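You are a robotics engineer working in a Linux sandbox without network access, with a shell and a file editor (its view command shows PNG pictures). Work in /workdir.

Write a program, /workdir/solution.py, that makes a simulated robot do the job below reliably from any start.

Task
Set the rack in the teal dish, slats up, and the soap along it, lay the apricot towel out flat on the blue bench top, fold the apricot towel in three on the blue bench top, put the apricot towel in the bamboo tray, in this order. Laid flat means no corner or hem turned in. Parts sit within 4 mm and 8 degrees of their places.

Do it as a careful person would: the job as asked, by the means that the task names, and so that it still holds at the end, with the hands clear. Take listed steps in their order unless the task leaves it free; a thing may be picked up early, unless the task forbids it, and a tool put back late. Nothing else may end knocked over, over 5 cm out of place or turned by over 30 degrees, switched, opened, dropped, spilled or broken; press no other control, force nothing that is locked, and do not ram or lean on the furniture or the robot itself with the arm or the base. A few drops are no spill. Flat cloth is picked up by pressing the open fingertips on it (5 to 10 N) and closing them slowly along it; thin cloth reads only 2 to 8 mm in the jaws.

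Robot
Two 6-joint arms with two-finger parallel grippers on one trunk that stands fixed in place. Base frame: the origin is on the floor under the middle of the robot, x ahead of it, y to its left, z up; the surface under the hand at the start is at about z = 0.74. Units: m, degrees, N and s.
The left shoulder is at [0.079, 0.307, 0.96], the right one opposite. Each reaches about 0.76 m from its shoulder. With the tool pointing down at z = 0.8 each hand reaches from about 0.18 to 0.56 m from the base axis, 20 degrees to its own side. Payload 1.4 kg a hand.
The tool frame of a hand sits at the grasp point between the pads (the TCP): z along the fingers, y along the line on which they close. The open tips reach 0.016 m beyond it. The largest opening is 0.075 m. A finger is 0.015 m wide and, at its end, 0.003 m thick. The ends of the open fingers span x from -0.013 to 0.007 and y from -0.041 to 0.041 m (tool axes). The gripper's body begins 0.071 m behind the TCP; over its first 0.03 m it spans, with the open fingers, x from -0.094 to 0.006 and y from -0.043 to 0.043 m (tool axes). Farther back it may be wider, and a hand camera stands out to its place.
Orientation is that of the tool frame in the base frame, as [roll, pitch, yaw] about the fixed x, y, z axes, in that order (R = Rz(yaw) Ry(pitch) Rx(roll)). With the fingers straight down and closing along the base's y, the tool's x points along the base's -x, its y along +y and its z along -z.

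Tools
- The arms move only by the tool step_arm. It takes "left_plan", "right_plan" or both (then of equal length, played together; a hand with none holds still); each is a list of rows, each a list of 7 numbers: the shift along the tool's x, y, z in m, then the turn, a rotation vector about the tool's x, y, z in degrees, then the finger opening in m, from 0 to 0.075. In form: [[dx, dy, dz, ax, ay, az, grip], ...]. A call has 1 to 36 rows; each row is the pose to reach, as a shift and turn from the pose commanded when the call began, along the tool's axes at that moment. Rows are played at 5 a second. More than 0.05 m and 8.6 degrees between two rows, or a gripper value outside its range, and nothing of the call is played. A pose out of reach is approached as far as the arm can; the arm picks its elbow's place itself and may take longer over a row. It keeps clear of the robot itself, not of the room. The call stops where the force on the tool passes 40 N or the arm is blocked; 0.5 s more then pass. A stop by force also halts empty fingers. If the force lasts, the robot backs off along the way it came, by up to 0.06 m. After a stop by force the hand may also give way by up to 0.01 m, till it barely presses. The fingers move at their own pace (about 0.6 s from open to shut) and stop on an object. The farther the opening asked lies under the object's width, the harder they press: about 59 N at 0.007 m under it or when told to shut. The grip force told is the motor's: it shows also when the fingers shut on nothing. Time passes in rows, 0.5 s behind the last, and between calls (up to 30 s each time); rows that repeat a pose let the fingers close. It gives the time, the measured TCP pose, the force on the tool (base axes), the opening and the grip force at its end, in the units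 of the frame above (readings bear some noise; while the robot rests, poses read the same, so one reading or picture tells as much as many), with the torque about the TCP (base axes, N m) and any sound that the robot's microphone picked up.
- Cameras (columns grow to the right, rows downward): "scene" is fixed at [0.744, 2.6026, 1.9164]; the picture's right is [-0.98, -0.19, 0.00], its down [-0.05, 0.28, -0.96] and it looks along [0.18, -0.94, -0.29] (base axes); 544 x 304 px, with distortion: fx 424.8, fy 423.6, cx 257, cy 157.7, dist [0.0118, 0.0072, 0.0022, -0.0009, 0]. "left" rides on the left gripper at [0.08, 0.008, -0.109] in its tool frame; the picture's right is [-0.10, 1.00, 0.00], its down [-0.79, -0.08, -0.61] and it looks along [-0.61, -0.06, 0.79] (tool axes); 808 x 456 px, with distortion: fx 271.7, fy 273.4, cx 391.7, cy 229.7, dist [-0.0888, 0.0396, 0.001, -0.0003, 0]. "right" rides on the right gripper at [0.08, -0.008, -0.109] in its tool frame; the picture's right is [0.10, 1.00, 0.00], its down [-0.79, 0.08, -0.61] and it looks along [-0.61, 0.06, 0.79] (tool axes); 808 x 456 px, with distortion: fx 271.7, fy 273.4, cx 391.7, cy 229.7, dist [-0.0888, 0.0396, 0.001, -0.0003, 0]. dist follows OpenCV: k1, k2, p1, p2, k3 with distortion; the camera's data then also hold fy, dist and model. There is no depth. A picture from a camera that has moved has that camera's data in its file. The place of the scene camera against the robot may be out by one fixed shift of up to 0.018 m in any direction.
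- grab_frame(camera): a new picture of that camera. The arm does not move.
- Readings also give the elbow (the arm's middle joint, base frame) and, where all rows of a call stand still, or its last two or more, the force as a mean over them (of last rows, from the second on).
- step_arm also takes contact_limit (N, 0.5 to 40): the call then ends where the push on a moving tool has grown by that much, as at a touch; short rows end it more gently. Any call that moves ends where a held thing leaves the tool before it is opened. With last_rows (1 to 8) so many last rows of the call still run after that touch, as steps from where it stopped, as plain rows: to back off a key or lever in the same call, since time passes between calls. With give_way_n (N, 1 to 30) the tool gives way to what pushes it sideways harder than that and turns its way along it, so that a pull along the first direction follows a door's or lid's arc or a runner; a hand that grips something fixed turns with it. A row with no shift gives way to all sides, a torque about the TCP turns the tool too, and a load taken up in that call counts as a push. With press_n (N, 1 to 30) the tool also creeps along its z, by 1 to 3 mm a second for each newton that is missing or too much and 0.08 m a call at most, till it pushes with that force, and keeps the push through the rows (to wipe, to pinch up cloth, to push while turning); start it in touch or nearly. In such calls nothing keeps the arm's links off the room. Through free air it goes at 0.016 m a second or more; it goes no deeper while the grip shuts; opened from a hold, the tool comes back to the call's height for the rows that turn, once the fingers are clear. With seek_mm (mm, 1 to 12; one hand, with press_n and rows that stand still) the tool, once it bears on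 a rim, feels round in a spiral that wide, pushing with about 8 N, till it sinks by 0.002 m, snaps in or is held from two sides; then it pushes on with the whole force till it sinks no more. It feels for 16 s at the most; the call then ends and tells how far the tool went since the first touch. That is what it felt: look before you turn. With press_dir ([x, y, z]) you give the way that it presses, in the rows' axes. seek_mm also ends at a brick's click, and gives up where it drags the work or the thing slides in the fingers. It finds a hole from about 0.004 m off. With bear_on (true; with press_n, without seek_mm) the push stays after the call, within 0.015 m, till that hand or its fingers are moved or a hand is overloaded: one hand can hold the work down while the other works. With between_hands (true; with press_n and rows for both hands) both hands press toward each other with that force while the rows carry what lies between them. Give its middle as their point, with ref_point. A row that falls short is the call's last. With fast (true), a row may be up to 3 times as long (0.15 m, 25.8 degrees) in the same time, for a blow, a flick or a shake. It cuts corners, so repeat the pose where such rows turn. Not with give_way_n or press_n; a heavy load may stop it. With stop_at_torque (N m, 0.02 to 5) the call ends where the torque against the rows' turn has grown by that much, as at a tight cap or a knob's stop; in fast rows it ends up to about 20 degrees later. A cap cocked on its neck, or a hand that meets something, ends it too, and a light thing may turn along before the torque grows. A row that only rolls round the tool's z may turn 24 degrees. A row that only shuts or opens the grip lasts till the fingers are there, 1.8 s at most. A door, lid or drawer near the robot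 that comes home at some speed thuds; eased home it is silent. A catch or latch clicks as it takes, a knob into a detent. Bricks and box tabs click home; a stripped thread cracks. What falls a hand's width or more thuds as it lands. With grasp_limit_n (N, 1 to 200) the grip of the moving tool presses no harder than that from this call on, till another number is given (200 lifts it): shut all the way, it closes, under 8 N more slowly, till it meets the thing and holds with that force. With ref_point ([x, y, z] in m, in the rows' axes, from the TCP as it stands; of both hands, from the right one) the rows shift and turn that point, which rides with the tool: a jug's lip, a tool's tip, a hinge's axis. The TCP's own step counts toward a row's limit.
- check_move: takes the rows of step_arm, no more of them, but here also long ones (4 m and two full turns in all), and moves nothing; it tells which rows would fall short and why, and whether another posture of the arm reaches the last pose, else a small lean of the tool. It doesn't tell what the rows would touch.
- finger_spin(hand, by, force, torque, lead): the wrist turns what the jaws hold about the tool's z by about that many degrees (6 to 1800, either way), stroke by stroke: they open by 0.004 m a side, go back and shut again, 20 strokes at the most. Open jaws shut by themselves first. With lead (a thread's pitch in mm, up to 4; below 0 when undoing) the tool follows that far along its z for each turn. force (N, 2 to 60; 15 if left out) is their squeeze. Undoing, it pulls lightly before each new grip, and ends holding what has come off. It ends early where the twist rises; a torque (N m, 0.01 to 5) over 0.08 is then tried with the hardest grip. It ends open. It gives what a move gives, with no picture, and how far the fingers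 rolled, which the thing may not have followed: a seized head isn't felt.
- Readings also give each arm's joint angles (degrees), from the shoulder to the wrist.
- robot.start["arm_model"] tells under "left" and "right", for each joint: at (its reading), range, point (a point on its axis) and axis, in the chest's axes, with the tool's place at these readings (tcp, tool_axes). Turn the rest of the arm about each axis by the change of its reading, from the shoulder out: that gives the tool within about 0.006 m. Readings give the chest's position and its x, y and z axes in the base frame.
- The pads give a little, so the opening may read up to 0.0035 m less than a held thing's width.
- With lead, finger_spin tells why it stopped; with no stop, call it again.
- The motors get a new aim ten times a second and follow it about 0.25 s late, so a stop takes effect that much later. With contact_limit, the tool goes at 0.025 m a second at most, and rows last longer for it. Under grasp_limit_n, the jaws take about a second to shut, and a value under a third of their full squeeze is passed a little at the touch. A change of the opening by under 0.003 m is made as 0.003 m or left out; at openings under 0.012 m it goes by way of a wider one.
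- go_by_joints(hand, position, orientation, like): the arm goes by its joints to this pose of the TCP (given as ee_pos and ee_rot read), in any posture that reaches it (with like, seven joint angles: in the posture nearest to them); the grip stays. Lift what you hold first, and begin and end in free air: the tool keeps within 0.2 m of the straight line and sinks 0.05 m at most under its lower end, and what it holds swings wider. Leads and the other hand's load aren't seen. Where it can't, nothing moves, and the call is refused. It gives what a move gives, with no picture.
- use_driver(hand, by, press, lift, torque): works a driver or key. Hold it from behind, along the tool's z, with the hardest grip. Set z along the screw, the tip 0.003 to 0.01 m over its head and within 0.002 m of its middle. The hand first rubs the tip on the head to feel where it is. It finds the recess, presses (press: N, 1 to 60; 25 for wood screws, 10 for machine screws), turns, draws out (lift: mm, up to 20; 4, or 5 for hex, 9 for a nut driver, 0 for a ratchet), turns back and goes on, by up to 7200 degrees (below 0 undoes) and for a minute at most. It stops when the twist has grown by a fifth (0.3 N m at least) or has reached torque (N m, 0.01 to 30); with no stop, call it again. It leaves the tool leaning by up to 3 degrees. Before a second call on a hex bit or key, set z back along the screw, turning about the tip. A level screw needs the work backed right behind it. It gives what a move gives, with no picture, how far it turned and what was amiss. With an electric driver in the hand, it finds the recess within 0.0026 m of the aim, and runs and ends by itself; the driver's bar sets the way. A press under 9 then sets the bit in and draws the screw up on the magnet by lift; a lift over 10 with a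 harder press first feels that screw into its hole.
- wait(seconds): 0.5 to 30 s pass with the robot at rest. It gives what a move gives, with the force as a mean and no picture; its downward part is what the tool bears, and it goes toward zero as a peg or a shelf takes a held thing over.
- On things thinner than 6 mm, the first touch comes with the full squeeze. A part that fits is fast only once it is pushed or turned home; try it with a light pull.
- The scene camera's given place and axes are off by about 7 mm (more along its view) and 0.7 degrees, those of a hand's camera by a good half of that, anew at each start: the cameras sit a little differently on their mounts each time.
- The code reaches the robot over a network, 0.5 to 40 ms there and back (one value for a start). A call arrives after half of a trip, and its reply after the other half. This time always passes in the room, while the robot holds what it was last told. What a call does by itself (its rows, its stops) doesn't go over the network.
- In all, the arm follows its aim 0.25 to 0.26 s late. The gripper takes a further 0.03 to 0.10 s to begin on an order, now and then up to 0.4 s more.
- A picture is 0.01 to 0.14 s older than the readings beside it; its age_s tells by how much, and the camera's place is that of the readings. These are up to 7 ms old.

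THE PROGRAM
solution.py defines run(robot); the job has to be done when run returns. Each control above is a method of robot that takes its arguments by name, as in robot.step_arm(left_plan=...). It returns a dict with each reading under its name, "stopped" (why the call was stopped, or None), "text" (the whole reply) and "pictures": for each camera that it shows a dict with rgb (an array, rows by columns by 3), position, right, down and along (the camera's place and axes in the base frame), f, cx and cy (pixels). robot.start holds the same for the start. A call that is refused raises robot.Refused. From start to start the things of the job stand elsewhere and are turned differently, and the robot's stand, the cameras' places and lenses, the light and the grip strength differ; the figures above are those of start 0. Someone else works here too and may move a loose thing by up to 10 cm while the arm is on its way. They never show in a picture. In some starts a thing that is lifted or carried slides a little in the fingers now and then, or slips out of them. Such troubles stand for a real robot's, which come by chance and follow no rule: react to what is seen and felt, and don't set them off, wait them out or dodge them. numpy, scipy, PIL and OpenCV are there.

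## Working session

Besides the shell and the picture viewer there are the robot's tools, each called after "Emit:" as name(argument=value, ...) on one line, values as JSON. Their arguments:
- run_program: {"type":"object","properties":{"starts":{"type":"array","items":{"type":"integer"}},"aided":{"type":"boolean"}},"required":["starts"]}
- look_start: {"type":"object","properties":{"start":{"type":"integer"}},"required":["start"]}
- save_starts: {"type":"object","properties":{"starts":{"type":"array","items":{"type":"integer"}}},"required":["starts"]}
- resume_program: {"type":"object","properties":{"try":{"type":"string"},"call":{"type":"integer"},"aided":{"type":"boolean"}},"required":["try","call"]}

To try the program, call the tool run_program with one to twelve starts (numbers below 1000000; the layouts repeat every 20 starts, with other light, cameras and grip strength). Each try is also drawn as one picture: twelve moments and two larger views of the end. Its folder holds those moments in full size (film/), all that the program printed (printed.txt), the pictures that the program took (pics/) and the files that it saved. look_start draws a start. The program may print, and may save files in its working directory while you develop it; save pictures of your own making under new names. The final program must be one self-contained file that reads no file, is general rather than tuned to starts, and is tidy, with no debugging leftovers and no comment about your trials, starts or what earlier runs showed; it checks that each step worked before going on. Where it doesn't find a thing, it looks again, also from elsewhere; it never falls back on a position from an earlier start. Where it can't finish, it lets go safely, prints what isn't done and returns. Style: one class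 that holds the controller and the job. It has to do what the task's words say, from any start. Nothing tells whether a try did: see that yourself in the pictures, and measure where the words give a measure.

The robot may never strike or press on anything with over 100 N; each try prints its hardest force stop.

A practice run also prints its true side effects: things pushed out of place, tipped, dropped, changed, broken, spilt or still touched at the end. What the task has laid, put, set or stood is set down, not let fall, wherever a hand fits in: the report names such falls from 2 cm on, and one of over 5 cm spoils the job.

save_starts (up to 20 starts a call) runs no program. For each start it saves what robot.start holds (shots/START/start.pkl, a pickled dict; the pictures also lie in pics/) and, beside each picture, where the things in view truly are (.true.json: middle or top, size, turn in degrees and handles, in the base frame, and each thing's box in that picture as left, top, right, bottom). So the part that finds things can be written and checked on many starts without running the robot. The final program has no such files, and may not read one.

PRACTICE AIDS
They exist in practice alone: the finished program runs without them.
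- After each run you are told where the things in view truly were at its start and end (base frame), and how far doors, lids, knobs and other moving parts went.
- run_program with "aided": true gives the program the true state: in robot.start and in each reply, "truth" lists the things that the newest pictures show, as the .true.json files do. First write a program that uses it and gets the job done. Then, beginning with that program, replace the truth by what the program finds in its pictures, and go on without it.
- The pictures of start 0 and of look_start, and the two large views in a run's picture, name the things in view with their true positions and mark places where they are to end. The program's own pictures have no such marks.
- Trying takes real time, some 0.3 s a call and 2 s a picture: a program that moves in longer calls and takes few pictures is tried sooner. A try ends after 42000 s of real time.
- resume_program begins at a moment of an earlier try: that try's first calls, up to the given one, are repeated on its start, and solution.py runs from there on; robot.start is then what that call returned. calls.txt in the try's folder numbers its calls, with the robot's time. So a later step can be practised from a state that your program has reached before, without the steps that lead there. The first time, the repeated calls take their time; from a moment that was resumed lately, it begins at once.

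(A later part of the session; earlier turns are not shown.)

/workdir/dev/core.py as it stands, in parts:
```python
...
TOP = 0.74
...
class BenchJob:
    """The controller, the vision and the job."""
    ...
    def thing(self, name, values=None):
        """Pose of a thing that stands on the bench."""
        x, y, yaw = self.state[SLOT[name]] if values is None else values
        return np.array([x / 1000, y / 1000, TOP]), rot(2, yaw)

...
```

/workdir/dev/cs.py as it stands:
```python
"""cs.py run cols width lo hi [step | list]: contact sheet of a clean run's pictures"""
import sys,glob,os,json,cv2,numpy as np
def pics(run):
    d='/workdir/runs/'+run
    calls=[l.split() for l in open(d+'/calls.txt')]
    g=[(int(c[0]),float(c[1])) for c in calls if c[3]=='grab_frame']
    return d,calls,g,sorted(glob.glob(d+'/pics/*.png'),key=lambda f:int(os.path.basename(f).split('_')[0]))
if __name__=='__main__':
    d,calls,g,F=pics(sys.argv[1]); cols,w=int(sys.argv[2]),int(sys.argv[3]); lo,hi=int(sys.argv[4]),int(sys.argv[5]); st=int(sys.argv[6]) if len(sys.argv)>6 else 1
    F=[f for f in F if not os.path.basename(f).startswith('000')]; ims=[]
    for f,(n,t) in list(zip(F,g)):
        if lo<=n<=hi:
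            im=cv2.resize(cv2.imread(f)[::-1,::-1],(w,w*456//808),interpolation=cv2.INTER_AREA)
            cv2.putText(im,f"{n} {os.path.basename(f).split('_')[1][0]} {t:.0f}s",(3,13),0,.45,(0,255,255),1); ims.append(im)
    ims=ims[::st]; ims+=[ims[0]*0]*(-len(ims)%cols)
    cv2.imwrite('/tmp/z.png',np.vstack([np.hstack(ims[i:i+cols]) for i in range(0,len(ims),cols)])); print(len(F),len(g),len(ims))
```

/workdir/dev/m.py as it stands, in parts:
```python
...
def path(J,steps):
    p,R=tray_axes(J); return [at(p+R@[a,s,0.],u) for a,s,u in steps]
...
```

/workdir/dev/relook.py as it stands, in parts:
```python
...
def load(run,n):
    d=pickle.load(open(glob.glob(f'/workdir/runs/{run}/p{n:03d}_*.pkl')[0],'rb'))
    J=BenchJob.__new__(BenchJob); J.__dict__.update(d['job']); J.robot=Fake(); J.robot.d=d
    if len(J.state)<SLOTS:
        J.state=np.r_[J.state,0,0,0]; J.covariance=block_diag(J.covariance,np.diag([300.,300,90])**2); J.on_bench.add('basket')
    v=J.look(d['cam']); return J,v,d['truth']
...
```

View /tmp/z0.png

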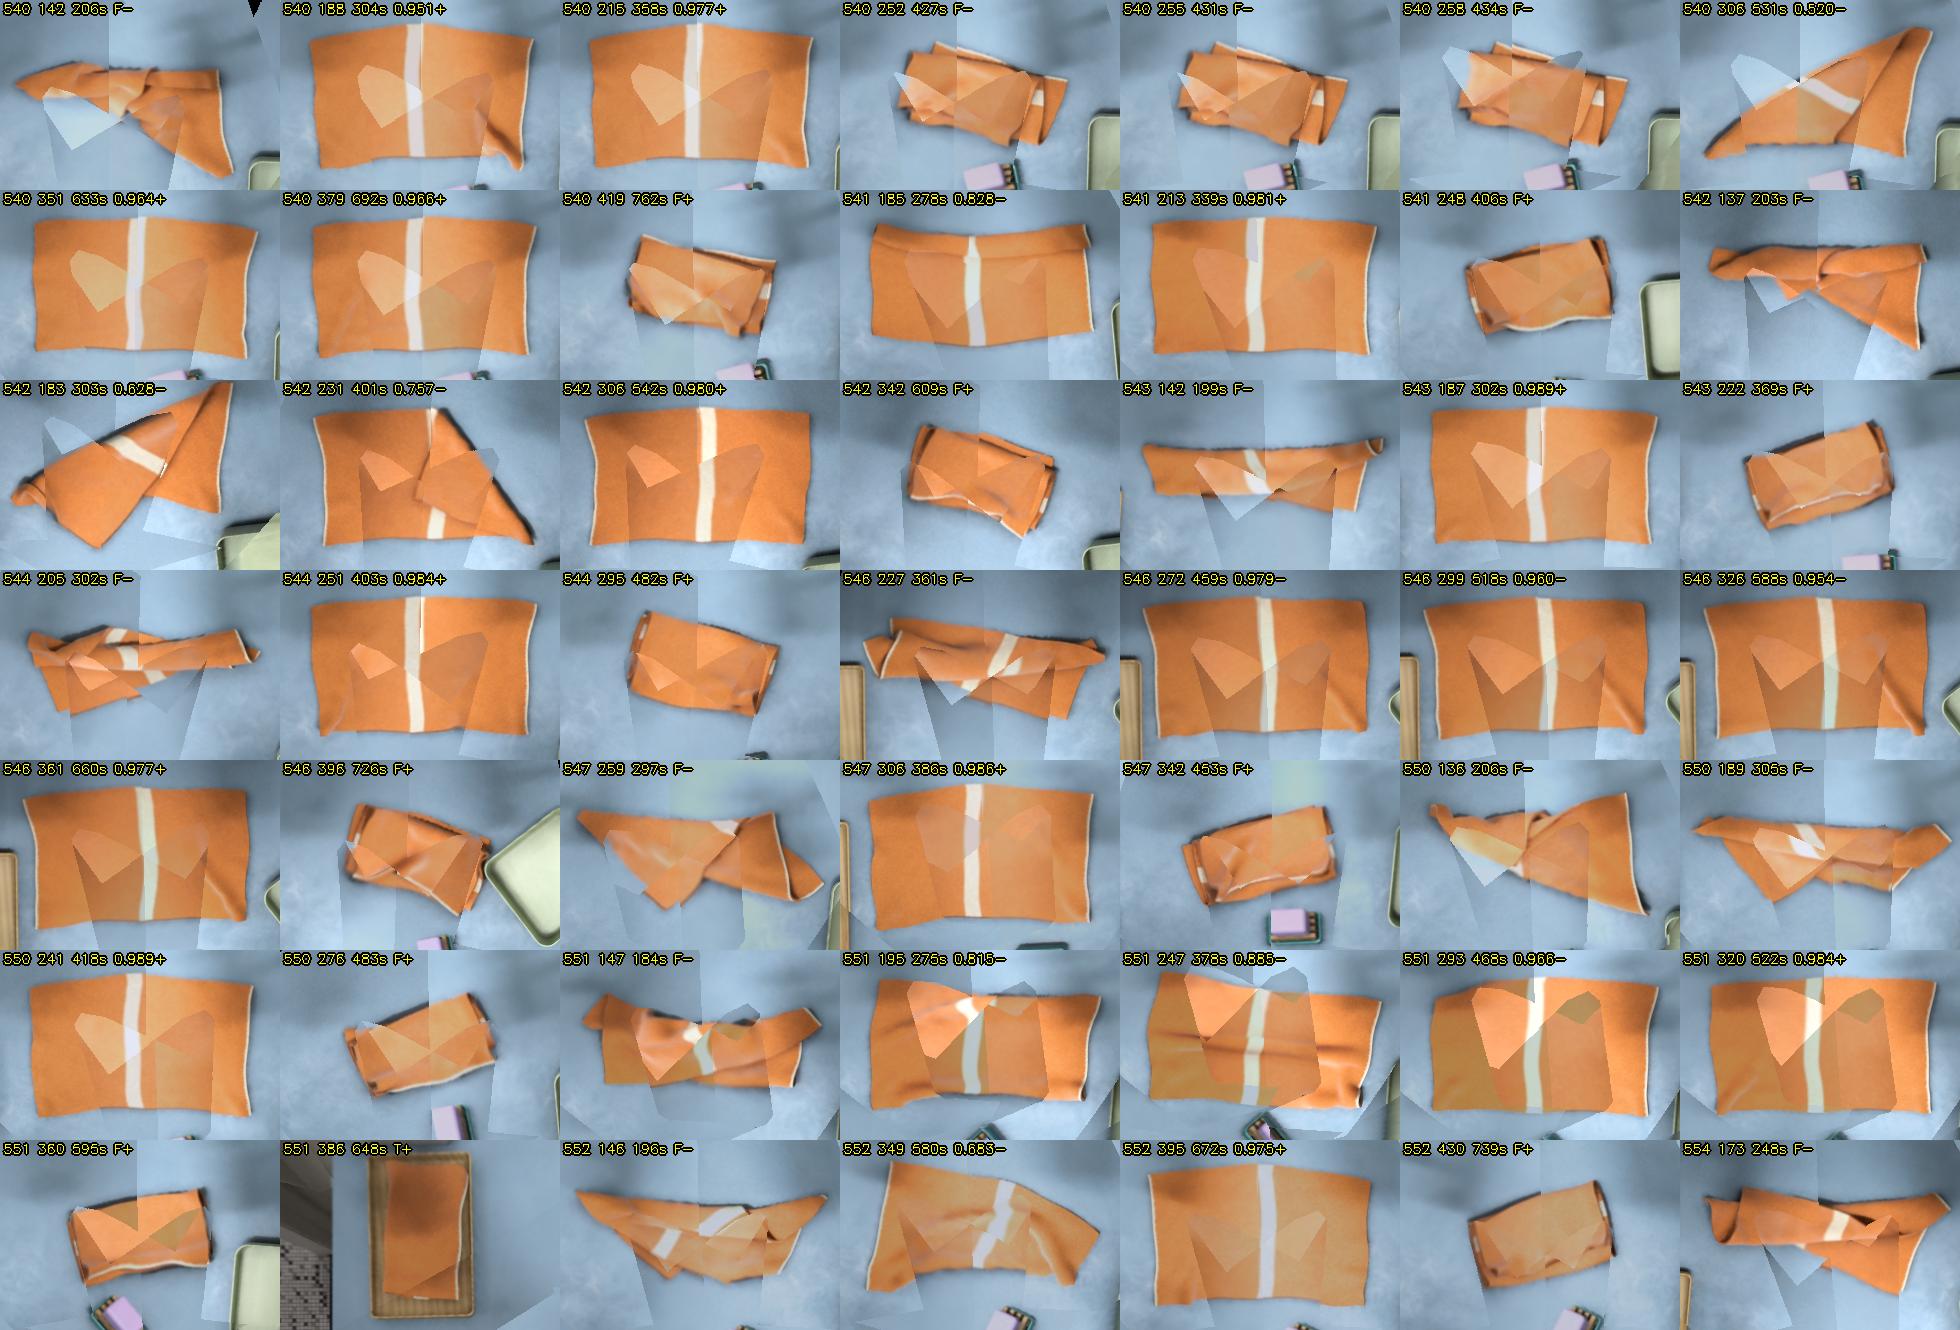

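View /tmp/z1.png

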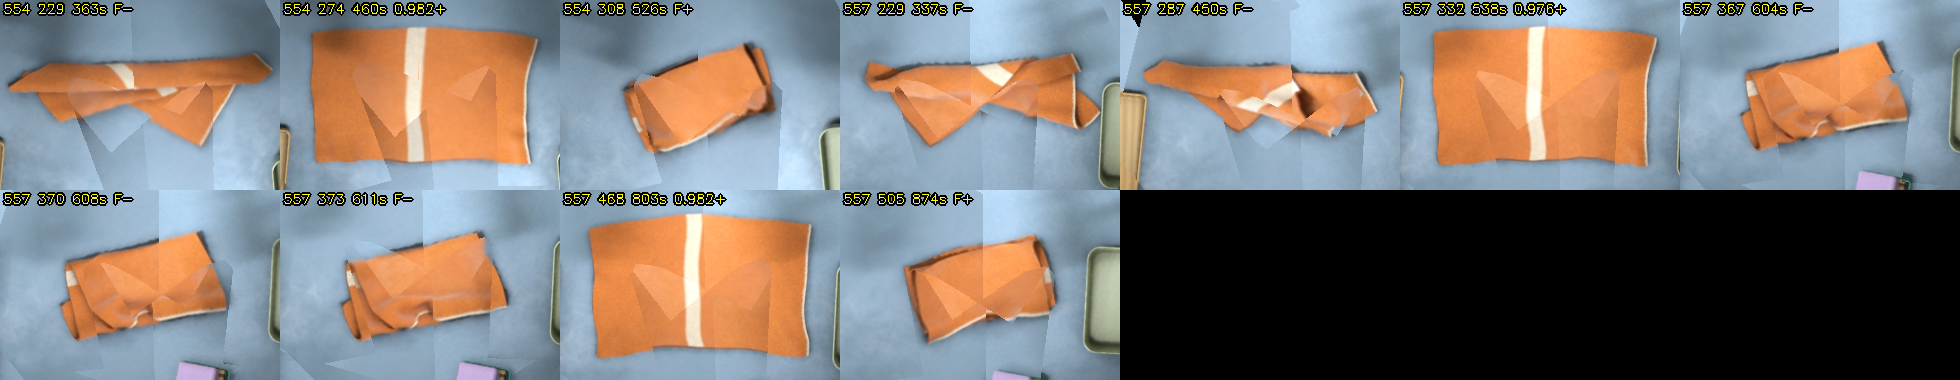

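```bash
cd /workdir/dev; export PYTHONPATH=$PYTHONPATH:.:/tmp; cat /tmp/v2.py | head -30; python3 /tmp/v2.py '050_*' | tail -14
```

```text
from tl import *
ims=[]
for d in sorted(glob.glob('/workdir/runs/'+sys.argv[1])):
    run=os.path.basename(d); d,calls,g,F=pics(run); N=[a[0] for a in g]; last=-9
    pos={a[0]:(json.load(open(f[:-3]+'json'))['position'],'left' in f) for a,f in zip(g,F[3:])} if (json:=__import__('json')) else 0
    for n in N:
        if n>100 and n-last>8 and all(n+k in pos and pos[n+k][1] and pos[n+k][0][1]>.25 and pos[n+k][0][2]>1.0 for k in (0,2,4)):
            Q=[load(run,n+k) for k in (0,2,4)]; J=Q[-1][0]; V=[q[1] for q in Q]; f=J.measure(J.chart(V,.018))
            if V[0].tool[0][1]<.25 or f is None: continue
            last=n; o=max(J.distance('tray',c) for c in f.corners.values()); p,R=J.thing('tray'); R=rot(2,wrap(heading(R[:,0]),180))
            im=np.ascontiguousarray(top(J,V,p,.018,(.19,.15),.001)[...,::-1]); e=(f.middle-p)@R
            cv2.putText(im,f'{run[-3:]} {n} {f.span:.3f} {f.depth:.3f} out {o*1e3:.0f}',(3,13),0,.45,(0,0,0),1)
            cv2.putText(im,f'off {e[0]*1e3:.0f} {e[1]*1e3:.0f} yaw {wrap(heading(f.ahead)-heading(R[:,0]),90):.0f}',(3,372),0,.45,(0,0,0),1); ims.append(im[:380,:300])
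ims+=[ims[0]*0]*(-len(ims)%6); cv2.imwrite('/tmp/z.png',np.vstack([np.hstack(ims[i:i+6]) for i in range(0,len(ims),6)]))
```

View /tmp/z.png

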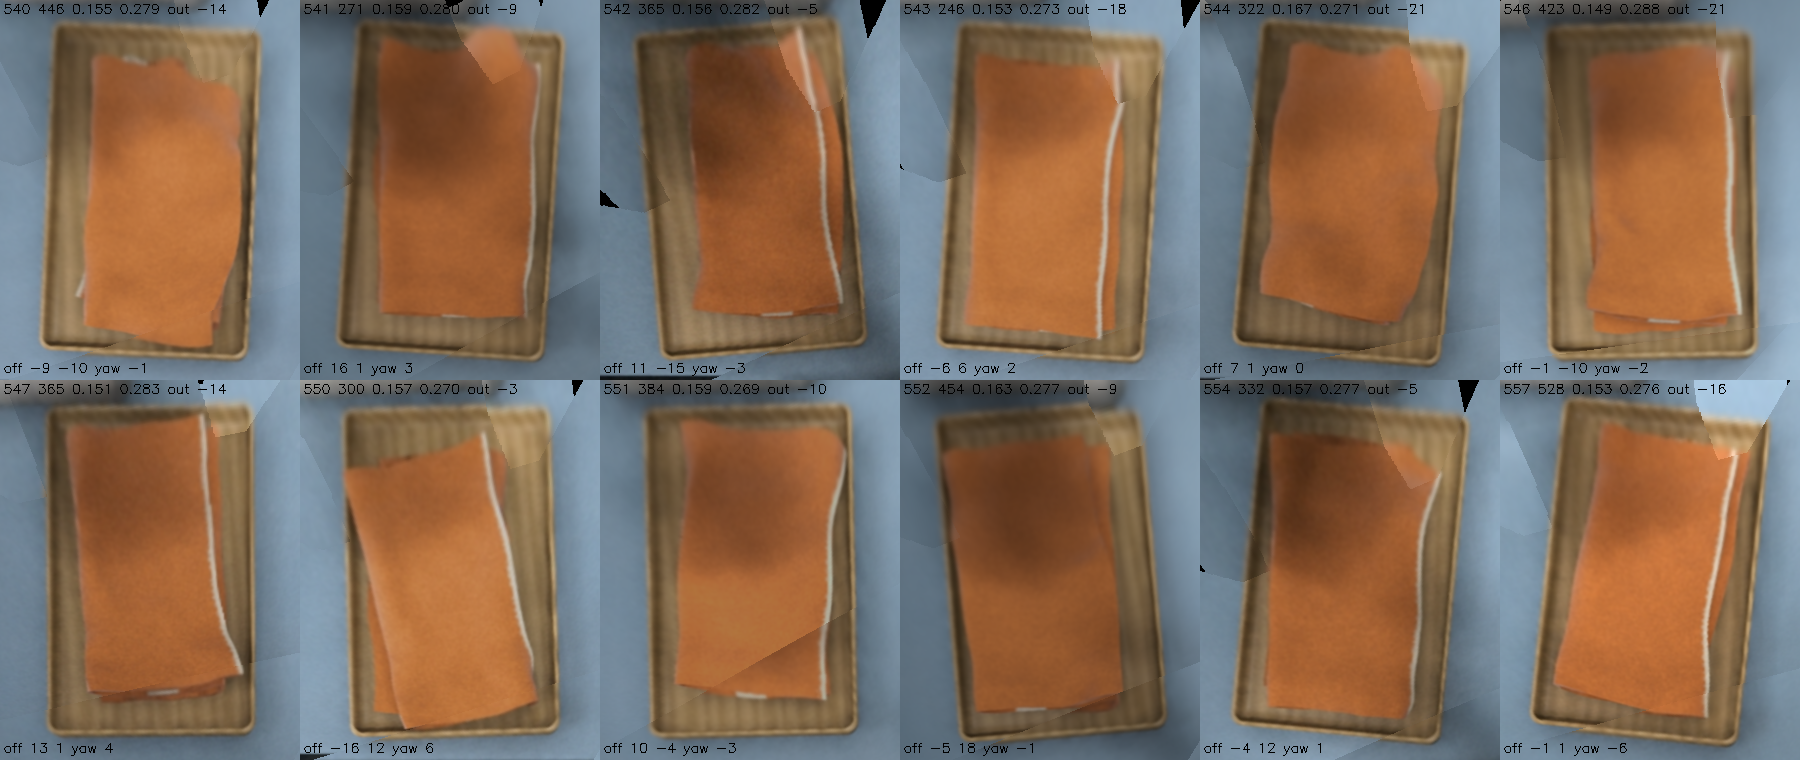

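```bash
cd /workdir/dev; export PYTHONPATH=$PYTHONPATH:.:/tmp; python3 - <<'E'
import numpy as np
K={540:([[0.366,0.561,0.748],[0.576,0.528,0.748],[0.567,0.392,0.748],[0.319,0.42,0.755]],(.472,.482,-2)),
541:([[0.566,0.462,0.75],[0.307,0.476,0.748],[0.32,0.628,0.748],[0.582,0.609,0.748]],(.433,.551,-4)),
542:([[0.255,0.386,0.758],[0.519,0.423,0.767],[0.494,0.514,0.748],[0.25,0.532,0.748]],(.37,.478,5)),
543:([[0.532,0.388,0.779],[0.274,0.412,0.758],[0.301,0.543,0.748],[0.561,0.518,0.748]],(.423,.463,-4)),
544:([[0.33,0.491,0.748],[0.514,0.473,0.748],[0.54,0.313,0.748],[0.29,0.354,0.75]],(.419,.403,-5)),
546:([[0.309,0.3,0.763],[0.57,0.31,0.764],[0.554,0.418,0.748],[0.294,0.446,0.748]],(.435,.388,1)),
547:([[0.431,0.359,0.769],[0.686,0.397,0.771],[0.675,0.526,0.748],[0.413,0.503,0.748]],(.542,.451,0)),
550:([[0.333,0.394,0.748],[0.591,0.439,0.771],[0.583,0.548,0.748],[0.323,0.554,0.748]],(.465,.474,2)),
551:([[0.659,0.527,0.748],[0.402,0.546,0.756],[0.415,0.668,0.748],[0.669,0.661,0.748]],(.532,.622,1)),
552:([[0.285,0.568,0.748],[0.531,0.541,0.747],[0.551,0.471,0.772],[0.3,0.432,0.771]],(.426,.503,5)),
554:([[0.481,0.385,0.75],[0.232,0.423,0.748],[0.263,0.565,0.751],[0.522,0.537,0.749]],(.379,.476,-5)),
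557:([[0.328,0.412,0.75],[0.585,0.383,0.767],[0.599,0.51,0.748],[0.354,0.562,0.75]],(.472,.47,-6))}
for s,(k,(x,y,a)) in K.items():
    a=np.radians(a); R=np.array([[np.cos(a),-np.sin(a)],[np.sin(a),np.cos(a)]]); k=(np.array(k)[:,:2]-[x,y])@R*1e3
    P=sorted(((0,1),(2,3)),key=lambda p:-k[list(p),1].sum())
    print(s,*[ (n,round(np.linalg.norm(k[p[0]]-k[p[1]])),sorted(k[list(p)].round().astype(int).tolist())) for n,p in zip(('bottom','top'),P)])
E
cat /tmp/s1.py | head -20; for s in 540 541 542 543 544 546 547 550 551 552 554 557; do grep -ciE "stop|slip|left the|thud" ../runs/050_start$s/calls.txt; done | tr '\n' ' '
```

```text
540 ('bottom', 213, [[-109, 75], [102, 50]]) ('top', 250, [[-151, -67], [98, -87]])
541 ('bottom', 263, [[-118, 69], [145, 68]]) ('top', 259, [[-120, -84], [139, -80]])
542 ('bottom', 245, [[-115, 64], [127, 25]]) ('top', 267, [[-123, -82], [144, -68]])
543 ('bottom', 261, [[-127, 71], [134, 64]]) ('top', 259, [[-145, -61], [114, -67]])
544 ('bottom', 185, [[-96, 80], [89, 78]]) ('top', 253, [[-124, -60], [128, -79]])
546 ('bottom', 262, [[-140, 60], [120, 28]]) ('top', 261, [[-128, -86], [134, -80]])
547 ('bottom', 263, [[-129, 52], [133, 75]]) ('top', 258, [[-111, -92], [144, -54]])
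550 ('bottom', 260, [[-139, 85], [121, 70]]) ('top', 262, [[-135, -75], [125, -39]])
551 ('bottom', 254, [[-116, 48], [138, 37]]) ('top', 258, [[-131, -74], [125, -97]])
552 ('bottom', 247, [[-135, 77], [108, 29]]) ('top', 254, [[-132, -60], [122, -43]])
554 ('bottom', 261, [[-123, 79], [137, 73]]) ('top', 252, [[-142, -66], [110, -82]])
557 ('bottom', 250, [[-127, 79], [122, 53]]) ('top', 259, [[-137, -73], [121, -75]])
from relook import *
from cs import pics
import os
np.set_printoptions(precision=1,suppress=True)
run=sys.argv[1]; d,calls,g,F=pics(run)
for n,t in g[2:]:
    if not int(sys.argv[2])<=n<=int(sys.argv[3]): continue
    p=pickle.load(open(glob.glob(f'{d}/p{n:03d}_*.pkl')[0],'rb')); J=BenchJob.__new__(BenchJob); J.__dict__.update(p['job'])
    tip=J.tip(p['cam'])
    if np.linalg.norm((tip-J.thing('dish')[0])[:2])>.04 or tip[2]>TOP+.13: continue
    J,v,_=load(run,n); P,A=J.thing('dish'); o=[]
    for name in ('rack','soap'):
        if name=='rack':
            m=J.track(v,'rack',J.place_of('rack'),[12,12,1,1,1,8],v.mask['bench']|v.mask['dish'],margin=24); s=m and m.pose
        else: s=J.part_seen(v,name)
        o.append(None if not s else '%s %s tw %.1f tilt %.0f'%(name,(s[0]-at(P,SEAT[name]))@A*1e3,wrap(heading(s[1][:,0])-heading(A[:,0]),180),np.degrees(np.arccos(min(1,s[1][2,2])))))
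    print(n,t,p['cam'][0],'h %.0f'%((tip[2]-TOP)*1e3),'dir %.0f'%wrap(heading(v.tool[1][:,1])-90-heading(A[:,0])),'dish' in v.seen,*o)
0 0 0 0 0 0 0 0 0 0 0 0 
```

```bash
cd /workdir/dev; cat rp.py | head -60; ls ../runs/050_start547 | grep -v "^p[0-9]" ; head -5 ../runs/050_start547/calls.txt
```

```text
"""vision-only replay of a clean run: writes p*.pkl like the harness does, so that relook.load works"""
import sys,pickle,json,glob,os
sys.path.insert(0,'/workdir/dev')
from core import *
from cs import pics
from multiprocessing import Pool
class R:
    def grab_frame(s,camera): return {'pictures':{camera:s.pic}}
def go(run):
    d,calls,g,F=pics(run); F=[f for f in F if not os.path.basename(f).startswith('000')]
    r=R(); r.start=pickle.load(open('/workdir/shots/%s/start.pkl'%run.split('start')[1],'rb')); r.start.pop('truth',None); J=BenchJob(r)
    def feed(f):
        h=os.path.basename(f)[:-4].split('_')[1]; p=json.load(open(f[:-3]+'json')); p['rgb']=cv2.imread(f)[...,::-1].copy(); r.pic=p
        A=J.picture_axes(p)@J.mount[h][1].T
        J.reading[h+'_ee_pos']=np.array(p['position'])-A@J.mount[h][0]; J.reading[h+'_ee_rot']=Rotation.from_matrix(A).as_euler('xyz',degrees=True); return h
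    J.place_bench([J.take_view(feed(f)) for f in F[:2]])
    for i,f in enumerate(F[2:]):
        h=feed(f); n=g[i+2][0]
        if i==6: J.on_bench-={'rack','soap'}; J.tips_known=set(HANDS)
        if 'basket' in J.on_bench and i>6 and 'basket' in J.found and np.linalg.norm((J.tip(h)-J.thing('basket')[0])[:2])<.06 and J.tip(h)[2]<.85 and h=='right': last=True
        else: last=False
        before={k:pickle.loads(pickle.dumps(v)) for k,v in J.__dict__.items() if k not in('robot','reading')}
        before['reading']={k:v for k,v in J.reading.items() if k not in('pictures','text')}
        J.look(h)
        if last: J.on_bench.discard('basket')
        pickle.dump(dict(pic=r.pic,cam=h,job=before,truth={}),open(f'{d}/p{n:03d}_{h}.pkl','wb'))
    return run,J.thing('dish')[0].round(3),J.thing('tray')[0].round(3)
if __name__=='__main__':
    for x in Pool(2).imap(go,[os.path.basename(d) for d in sorted(glob.glob('/workdir/runs/'+sys.argv[1]))]): print(*x,flush=True)
calls.txt
film
film.png
pics
printed.txt
solution.py
1 1.8 s step_arm
2 1.8 s grab_frame
3 1.8 s grab_frame
4 2.0 s grab_frame
5 2.2 s grab_frame
```

```bash
cd /workdir; grep -n "#" solution.py | cut -c1-190; grep -nE "print\(|open\(|import |start [0-9]|trial|debug|TODO" solution.py | cut -c1-170
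```

```text
19:PATIENCE = 2600.0  # seconds after which the towel is not laid out anew
21:# The robot (m, degrees).
27:FRICTION = np.array([0.26, 0.72, 0.35, 0.2, 0.42, 0.31])  # how far each joint trails its aim
30:TIP = np.array([-0.002, 0.0, 0.016])  # middle of the fingertips in the tool frame
33:CAMERA_BODY, CAMERA_CLEAR = np.array([0.087, 0.0, -0.118]), 0.033  # its middle, and how high that stays over things
36:# The things: length, width, height (m).
41:CELL = 0.002  # the grain of charts of the bench
42:STANDING = {"dish": 0.052, "tray": 0.02, "basket": 0.036}  # heights of what the towel has to keep off
43:HANG = {hand: np.array([0.52, 0.03 * SIDE[hand]]) for hand in HANDS}  # where each hand lets the towel hang
45:SIDEWAYS = {hand: -98.0 * SIDE[hand] for hand in HANDS}  # the roll at which cloth leaves the jaws toward the other hand
46:GRASP_HEIGHT, CARRY_HEIGHT = 0.0143, 0.042  # fingertips over a part's underside; a carried part over the bench
47:SEAT = {"rack": 0.004, "soap": 0.026}  # height of each part's underside when it is in its place
48:RIM_CLEAR = 0.0203  # how high the fingertips stay, so as not to get wedged in the dish
49:SEATED = {"rack": 0.0018, "soap": 0.0022}  # how far off a part may be seen, so as to be well within its limit
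51:# What is estimated: for each arm six joint offsets (degrees), the camera's shift (mm) and turn
52:# (degrees) on its mount, its lens scale (%) and centre (px); for each thing x, y (mm) and turn.
57:GRID = np.s_[4::8, 4::8]  # the pixels by which a whole picture is judged
58:EDGE_NOISE = {"bench": 8.0, "tray": 8.0, "basket": 12.0, "dish": 3.5, "rack": 3.5, "soap": 3.5}  # px
116:# Points that span each thing's outline, from the middle of its underside (the bench: of its top).
148:        self.missed_with = None  # the hand that last failed to take a part up
149:        self.hold = dict.fromkeys(HANDS)  # the towel "anywhere", or a corner that was taken "hanging" or lying "flat"
150:        self.clamp = dict.fromkeys(HANDS)  # the tool's axes in those of a corner that was taken flat
153:    # ------------------------------------------------------------------ kinematics
211:    # ------------------------------------------------------------------ motion
361:    # ------------------------------------------------------------------ pictures
471:            view.mask[name] &= (r > least) | ~view.mask["gripper"]  # the fingers mirror them dimly
487:        if name in SEAT:  # gaps between the slats and glare on the soap don't count
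536:    # ------------------------------------------------------------------ fitting outlines
745:                continue  # nothing is moved that far; it is something of the same colour
756:    # ------------------------------------------------------------------ finding things
790:    # ------------------------------------------------------------------ rack and soap
851:            # Its round edges let a slight lean pass for a shift; on the rack it can't lean.
1089:    # ------------------------------------------------------------------ handling cloth
1163:        back = axes[:, 2] * [-1, -1, 0]  # a leaning hand gives the other way as it presses
1309:    # ------------------------------------------------------------------ seeing the towel on the bench
1435:    # ------------------------------------------------------------------ laying the towel out
1666:            # The other flap is rolled up; it unrolls when the towel hangs from the new corner alone.
1669:        # The other flap may lie over the edge between the hands: it falls off when that edge is steep.
1723:                    share = max(0.945, share - 0.007)  # the cameras' scale is not known better than this
1729:    # ------------------------------------------------------------------ folding
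1788:                attitudes[OTHER[hand]] = 50, 10 * SIDE[hand], 0  # keeps the wrist that reaches across from the other arm
1805:        peeled, over = at(start + [0.02, -0.1 * side, 0.0], 0.28), stack + 0.017 * aside  # the free end hangs toward the near corner
1833:    # ------------------------------------------------------------------ into the tray
1915:    # ------------------------------------------------------------------ the job
7:from types import SimpleNamespace
9:import cv2
10:import numpy as np
11:from scipy.linalg import block_diag
12:from scipy.spatial.transform import Rotation
1951:            print(f"Stopped: {trouble}. Not done: {', '.join(STEPS[self.steps_done:] or STEPS[1:2])}.")
```

```bash
cd /workdir/dev; export PYTHONPATH=$PYTHONPATH:.:/tmp; cat cs.py | tail -12; cat > /tmp/t1.py <<'E'
from relook import *
from cs import pics
import os
for d in sorted(glob.glob('/workdir/runs/'+sys.argv[1])):
    run=os.path.basename(d); d,calls,g,F=pics(run); o=[]; last=None
    for n,t in g[2:]:
        p=pickle.load(open(glob.glob(f'{d}/p{n:03d}_*.pkl')[0],'rb')); J=BenchJob.__new__(BenchJob); J.__dict__.update(p['job'])
        tip=J.tip(p['cam']); h=tip[2]-TOP
        k='D' if np.linalg.norm((tip-J.thing('dish')[0])[:2])<.04 and h<.13 else 'B' if np.linalg.norm((tip-J.thing('basket')[0])[:2])<.07 and h<.1 else '.'
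        if k!=last and k!='.': o.append(f' {k}{n}@{t:.0f}')
        elif k=='D': o.append('+')
        last=k
    print(run[-3:],''.join(o))
E
python3 /tmp/t1.py '050_*'
```

```text
    calls=[l.split() for l in open(d+'/calls.txt')]
    g=[(int(c[0]),float(c[1])) for c in calls if c[3]=='grab_frame']
    return d,calls,g,sorted(glob.glob(d+'/pics/*.png'),key=lambda f:int(os.path.basename(f).split('_')[0]))
if __name__=='__main__':
    d,calls,g,F=pics(sys.argv[1]); cols,w=int(sys.argv[2]),int(sys.argv[3]); lo,hi=int(sys.argv[4]),int(sys.argv[5]); st=int(sys.argv[6]) if len(sys.argv)>6 else 1
    F=[f for f in F if not os.path.basename(f).startswith('000')]; ims=[]
    for f,(n,t) in list(zip(F,g)):
        if lo<=n<=hi:
            im=cv2.resize(cv2.imread(f)[::-1,::-1],(w,w*456//808),interpolation=cv2.INTER_AREA)
            cv2.putText(im,f"{n} {os.path.basename(f).split('_')[1][0]} {t:.0f}s",(3,13),0,.45,(0,255,255),1); ims.append(im)
    ims=ims[::st]; ims+=[ims[0]*0]*(-len(ims)%cols)
    cv2.imwrite('/tmp/z.png',np.vstack([np.hstack(ims[i:i+cols]) for i in range(0,len(ims),cols)])); print(len(F),len(g),len(ims))
540  D29@28++++ D64@64+++ B82@80 D221@365 D385@698 D452@828
541  D27@26+++ D53@52+++ B73@69 D219@348 D277@461
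542  D23@25++++ D55@51+++ B70@65 D313@552 D371@663
543  D25@26++++ D59@59+++ B73@72 D193@309 D252@430
544  D25@26++++ D60@56++++ B81@71 D258@414 D328@550
546  D24@25++++ D56@53+++ B72@67 D367@668 D429@795
547  D25@26++++ D55@55+++++ D137@118++++ D178@159++++ B198@176 D312@392 D371@504
550  D24@27++++ D57@58+++ B69@70 D247@426 D306@540
551  D25@25++++ D60@54+++++++ B93@80 D327@534 D390@654
552  D41@50++++ D76@87++++ B95@101 D401@681 D460@799
554  D25@28++++ D74@80+++ B92@97 D280@468 D338@580
557  D25@24+++ D55@53+++ B70@67 D338@545 D474@810 D534@925
```

```bash
cd /workdir/dev; export PYTHONPATH=$PYTHONPATH:.:/tmp; python3 cs.py 050_start547 8 240 40 198; python3 /tmp/s1.py 050_start547 20 200
```

```text
97 97 40
25 25.7 r h 59 dir -180 True None None
27 26.8 r h 38 dir -180 True rack [-4.5 -5.3  0.1] tw -1.1 tilt 0 None
34 31.2 r h 22 dir -180 True rack [-0.6  0.6  1.8] tw 0.1 tilt 2 None
39 34.2 r h 19 dir -180 True rack [-1.7 -1.3  0.8] tw -0.5 tilt 1 None
42 37.5 r h 62 dir -180 True rack [-0.8 -0.6  0.6] tw -0.6 tilt 1 soap [-169.4   22.   -26.3] tw 39.6 tilt 0
55 54.9 l h 53 dir -0 True rack [-1.7 -0.7 -0.5] tw -0.5 tilt 0 soap [2.7 0.  0. ] tw 0.5 tilt 0
58 56.5 l h 51 dir -1 True rack [-2.3 -0.6 -0.4] tw -0.5 tilt 0 soap [ 0.6  0.4 10.8] tw -0.4 tilt 1
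66 61.7 l h 41 dir -0 True rack [-1.7 -0.5 -0.1] tw -0.2 tilt 0 soap [-0.1 -2.6  0.1] tw -0.2 tilt 0
71 64.7 l h 43 dir 0 True rack [-1.8 -0.6 -0.3] tw -0.2 tilt 0 soap [ 1.5 -0.9  0.1] tw 0.3 tilt 0
74 67.8 l h 89 dir 0 True rack [-3.1 -0.8 -0.1] tw -0.5 tilt 0 soap [-2.2 -0.7  0. ] tw 0.3 tilt 0
79 75.9 r h 77 dir -180 True rack [-0.2  0.5  0. ] tw -2.5 tilt 0 soap [-0.5 -0.3  0.1] tw -0.8 tilt 0
137 117.6 r h 54 dir -180 True rack [-0.6 -0.6 -0.4] tw -0.6 tilt 0 soap [-137.4  -33.9  -23.1] tw 80.1 tilt 0
150 130.0 r h 31 dir -180 True None soap [-113.   -21.6    1. ] tw -1.6 tilt 9
157 134.4 r h 18 dir -180 True rack [-1.8 -0.1  0.7] tw -0.2 tilt 0 soap [-137.8  -22.5   -4.2] tw -0.5 tilt 23
160 136.0 r h 18 dir -180 True rack [-0.6 -0.7  0.6] tw 0.2 tilt 0 None
163 139.3 r h 61 dir -180 True rack [ 0.3 -0.5  0.2] tw -0.1 tilt 0 soap [-138.5  -34.2  -23.9] tw 80.2 tilt 0
178 158.8 l h 52 dir 0 True rack [-0.5 -0.3  0.1] tw 0.5 tilt 0 soap [-5.  -0.3 14.1] tw 1.3 tilt 3
180 159.6 l h 45 dir 0 True rack [-0.4 -0.5 -0.1] tw 0.2 tilt 0 soap [-2.  -1.3  5.5] tw 0.9 tilt 7
188 164.9 l h 37 dir 0 True rack [-1.7 -0.6 -0.2] tw -0.0 tilt 0 soap [2.8 0.1 0.1] tw 0.3 tilt 0
191 166.4 l h 37 dir 0 True rack [-1.7 -0.5 -0.2] tw 0.0 tilt 0 soap [ 1.3 -0.8  0.1] tw -0.2 tilt 0
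194 169.8 l h 82 dir 0 True rack [-2.2 -0.   0.1] tw 0.7 tilt 0 soap [ 1.4 -0.8  0. ] tw 0.4 tilt 0
```

View /tmp/z.png

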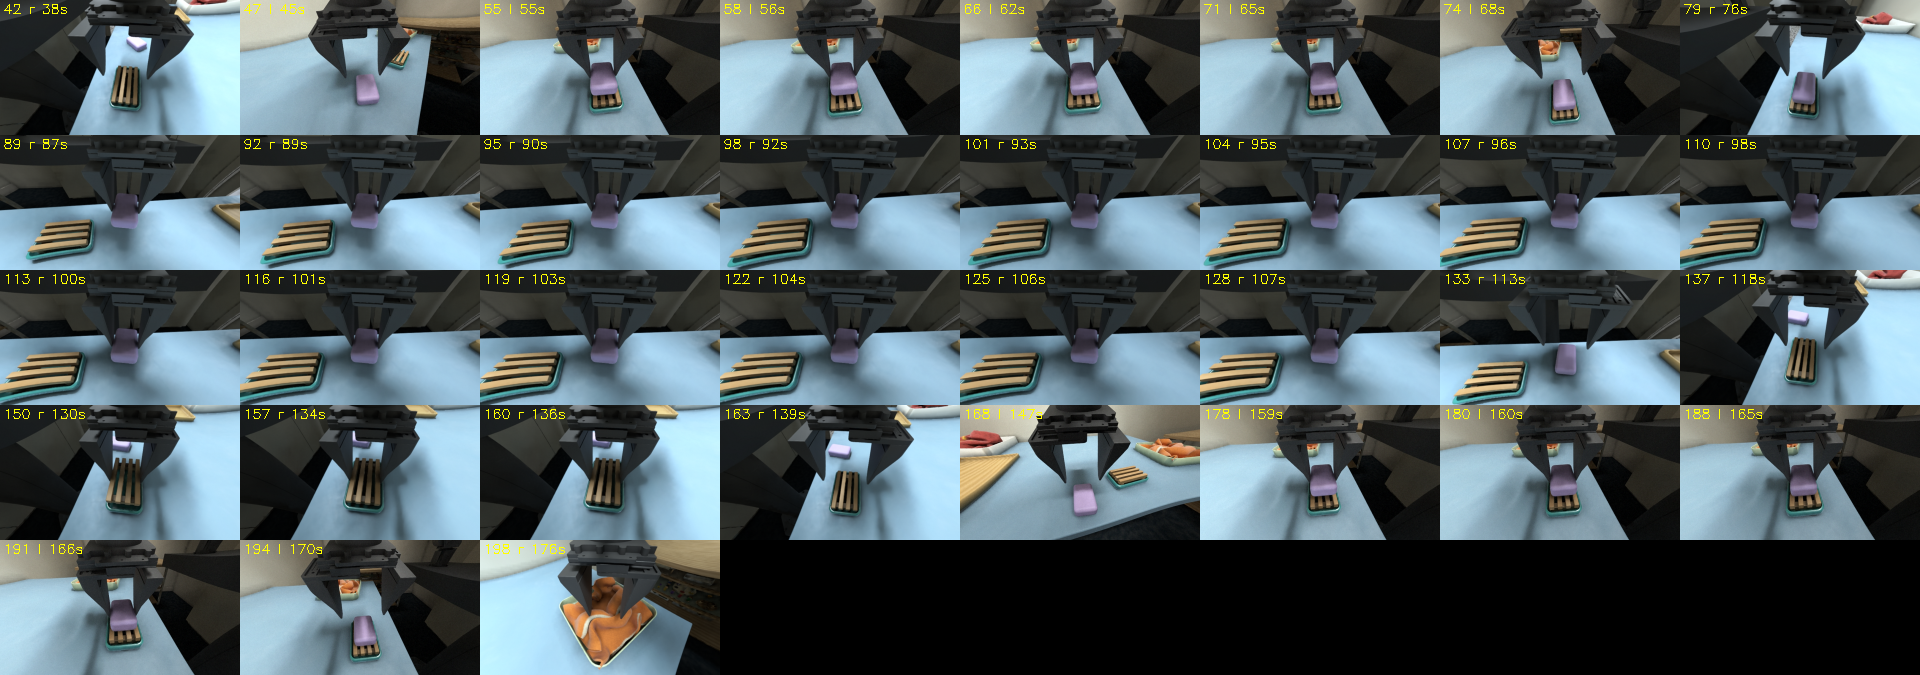

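```bash
cd /workdir; sed -n 836,868p solution.py; sed -n 1000,1088p solution.py
```

```text
        near = self.thing("bench")[0][0] - SIZE["bench"][0] / 2
        spots = [(at((x, y), 0.0), rot(2, yaw)) for x in np.arange(near + 0.07, 0.62, 0.03)
                 for y in self.thing("bench")[0][1] + np.arange(-0.2, 0.16, 0.03) for yaw in (0, 45, 90, 135)]
        for spot in sorted(spots, key=lambda spot: np.linalg.norm(spot[0] - [0.4, 0.0, TOP])):
            if self.room_for_part(spot[0], source[0]) and self.plan_carry(source, spot) and self.plan_carry(spot, target):
                return spot
        raise RuntimeError("a part is out of reach")

    def part_seen(self, view, name):
        """A part's pose in the picture: on the bench, in or on the dish, or as it has fallen."""
        if name in view.seen:
            return self.thing(name)
        beside = view.mask["bench"] | view.mask["dish"] | (view.mask["wood"] & (name == "soap"))
        match = self.track(view, name, self.place_of(name), [12, 12, 4, 8, 8, 8], beside, margin=24)
        if match and name == "soap" and match.pose[1][2, 2] > np.cos(np.radians(9)):
            # Its round edges let a slight lean pass for a shift; on the rack it can't lean.
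            level = self.track(view, name, self.place_of(name), [12, 12, 0.3, 0, 0, 8], beside, margin=24)
            if level and level.flaw < 0.2 and self.sits(name, level.pose, 0.012, 30):
                return level.pose
        if match is None or match.agreeing < 0.75 * len(match.rays):
            match = self.search(view, name, SEAT[name], beside) or match
        if match is None or self.distance("dish", match.pose[0]) > 0.02:
            match = self.search(view, name)
        if match is None or match.flaw > 0.04:
            fallen = self.search(view, name, 0.01, beside, fallen=True)
            if fallen and fallen.flaw < (0.25 * match.flaw if match else 0.1):
                return fallen.pose
        return match.pose if match and match.doubt[:2].max() < 2.5 else None

    def pick(self, name, source, target):
        """Take a part up. Gives the hand that tried, and the part's pose in its tool frame or None."""
        opening, source = SIZE[name][1] + 0.016, self.righted(source, source)
        for _ in range(6):
            if self.width(hand) < SIZE[name][1] + 0.007:
                self.set_grip([hand], SIZE[name][1] + 0.01, 2)
            if self.width(hand) > SIZE[name][1] + 0.007:
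                break
            self.set_grip([hand], 0.0, 4)
            place, axes = self.pose(hand)
            self.settle(hand, place + [0, 0, 0.005], axes, 0.001, 3)
        place = self.pose(hand)[0]
        self.follow({hand: [(place + [0, 0, 0.02], None, None), (place + [0, 0, 0.045], None, OPEN)]}, pace=0.012, hold=2)

    def lower_part(self, hand):
        """Go straight down with a held part till it touches."""
        for height, limit in ((CARRY_HEIGHT, 20), (0.0, 6), (0.0, 6)):
            drop = self.tip(hand)[2] - TOP - GRASP_HEIGHT - height
            if drop > 0.002:
                self.move(hand, self.pose(hand)[0] - [0, 0, drop], contact_limit=limit)

    def halfway_in_hand(self, hand, held):
        """A free spot on the bench that the hand reaches with the part as it holds it."""
        place, axes = self.pose(hand)
        spots = [(at(place + rot(2, a)[:, 0] * r, 0.0), rot(2, heading((axes @ held[1])[:, 0])))
                 for r in (0.0, 0.04, 0.08, 0.12, 0.16) for a in range(0, 360, 30)]
        for spot in spots:
            if self.room_for_part(spot[0], place) and self.slack(hand, *self.carry_pose(hand, held, spot, 0.02)) > 3:
                return spot
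        raise RuntimeError("no free spot for a part")

    def sits(self, name, pose, within, turned):
        """Whether a part with that pose lies level in its place: in the middle of the dish, the soap also of the rack."""
        place, axes = self.thing("dish")
        off, twist = (pose[0] - at(place, SEAT[name])) @ axes, wrap(heading(pose[1][:, 0]) - heading(axes[:, 0]), 180)
        aside = max(np.hypot(*off[:2]), np.hypot(*(off - self.rack_offset * (name == "soap"))[:2]))
        return abs(off[2]) < 0.0045 and pose[1][2, 2] > np.cos(np.radians(6.5)) and aside < within and abs(twist) < turned

    def rack_astray(self, view, soap):
        """Whether a picture from over the dish shows the rack out of its place; the soap, at that pose, may hide most of it."""
        place, axes = self.place_of("rack")
        if "dish" not in view.seen or np.linalg.norm((view.tool[0] - place)[:2]) > 0.05:
            return False
        match = self.track(view, "rack", (place, axes), [12, 12, 1, 1, 1, 8], view.mask["bench"] | view.mask["dish"], margin=24)
        if match is None or match.flaw > 0.15 or match.doubt[:2].max() > 1.6:
            return soap is None or not self.sits("soap", soap, 0.02, 90)
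        return not self.sits("rack", match.pose, 0.0032, 6.5)

    def seat(self, name, source=None, astray=False):
        """Bring a part from a pose, if that is known, to its place and check it there; again if it isn't well within the limits.

        Where the rack has gone astray, the soap waits on the bench till the rack is seated anew.
        """
        hand = "right" if name == "rack" else "left"
        for attempt in range(12):
            if "dish" not in self.found:
                self.find("dish", hand)
            source = source or next(filter(None, (self.part_seen(view, name) for view in self.lookouts(hand))), None)
            if source is None:
                raise RuntimeError(f"the {name} is not to be seen")
            if astray and self.distance("dish", source[0]) > 0.06:
                self.seat("rack", self.place_of("rack"))
                astray = False
            hand, held = self.pick(name, source, self.place_of(name))
            self.missed_with = None if held else hand
            if held:
                direct = not astray and self.slack(hand, *self.carry_pose(hand, held, self.place_of(name), 0.02)) > 0
                self.put(hand, name, held, None if direct else self.halfway(self.righted(source, source), self.place_of(name)))
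            view = self.look(hand)
            source = self.part_seen(view, name) if held else None
            astray = astray or bool(name == "soap" and held and self.rack_astray(view, source))
            if source and not astray and "dish" in view.seen and self.sits(name, source, SEATED[name] + 0.00015 * attempt, 4.5):
                if name == "rack":
                    place, axes = self.place_of(name)
                    self.rack_offset = axes.T @ (source[0] - place) * [1, 1, 0]
                return
        raise RuntimeError(f"the {name} would not sit in its place")

    def check_parts(self):
        """Look whether the rack and the soap are still in their places; if not, seat them again."""
        for above in (0.05, 0.065, 0.04):
            place = self.place_of("soap")
            hand, flip, _, tilt = self.plan_carry(place, place) or ("left", 0, 0, 24)
            self.make_room(OTHER[hand])
            self.rise([hand], 0.09)
            self.move(hand, *self.grasp_pose(place, flip, tilt, above), OPEN, hold=1)
            view = self.look(hand)
            soap = self.part_seen(view, "soap")
            astray = self.rack_astray(view, soap)
            if soap and not astray and self.sits("soap", soap, 0.0034, 7):
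                return
        self.seat("soap", soap, astray)
```

```bash
cd /workdir; cmp solution.py dev/clean50.py && echo same; df -h /workdir | tail -1
```

```text
same
/dev/vda        252G   18G   64G  22% /
```

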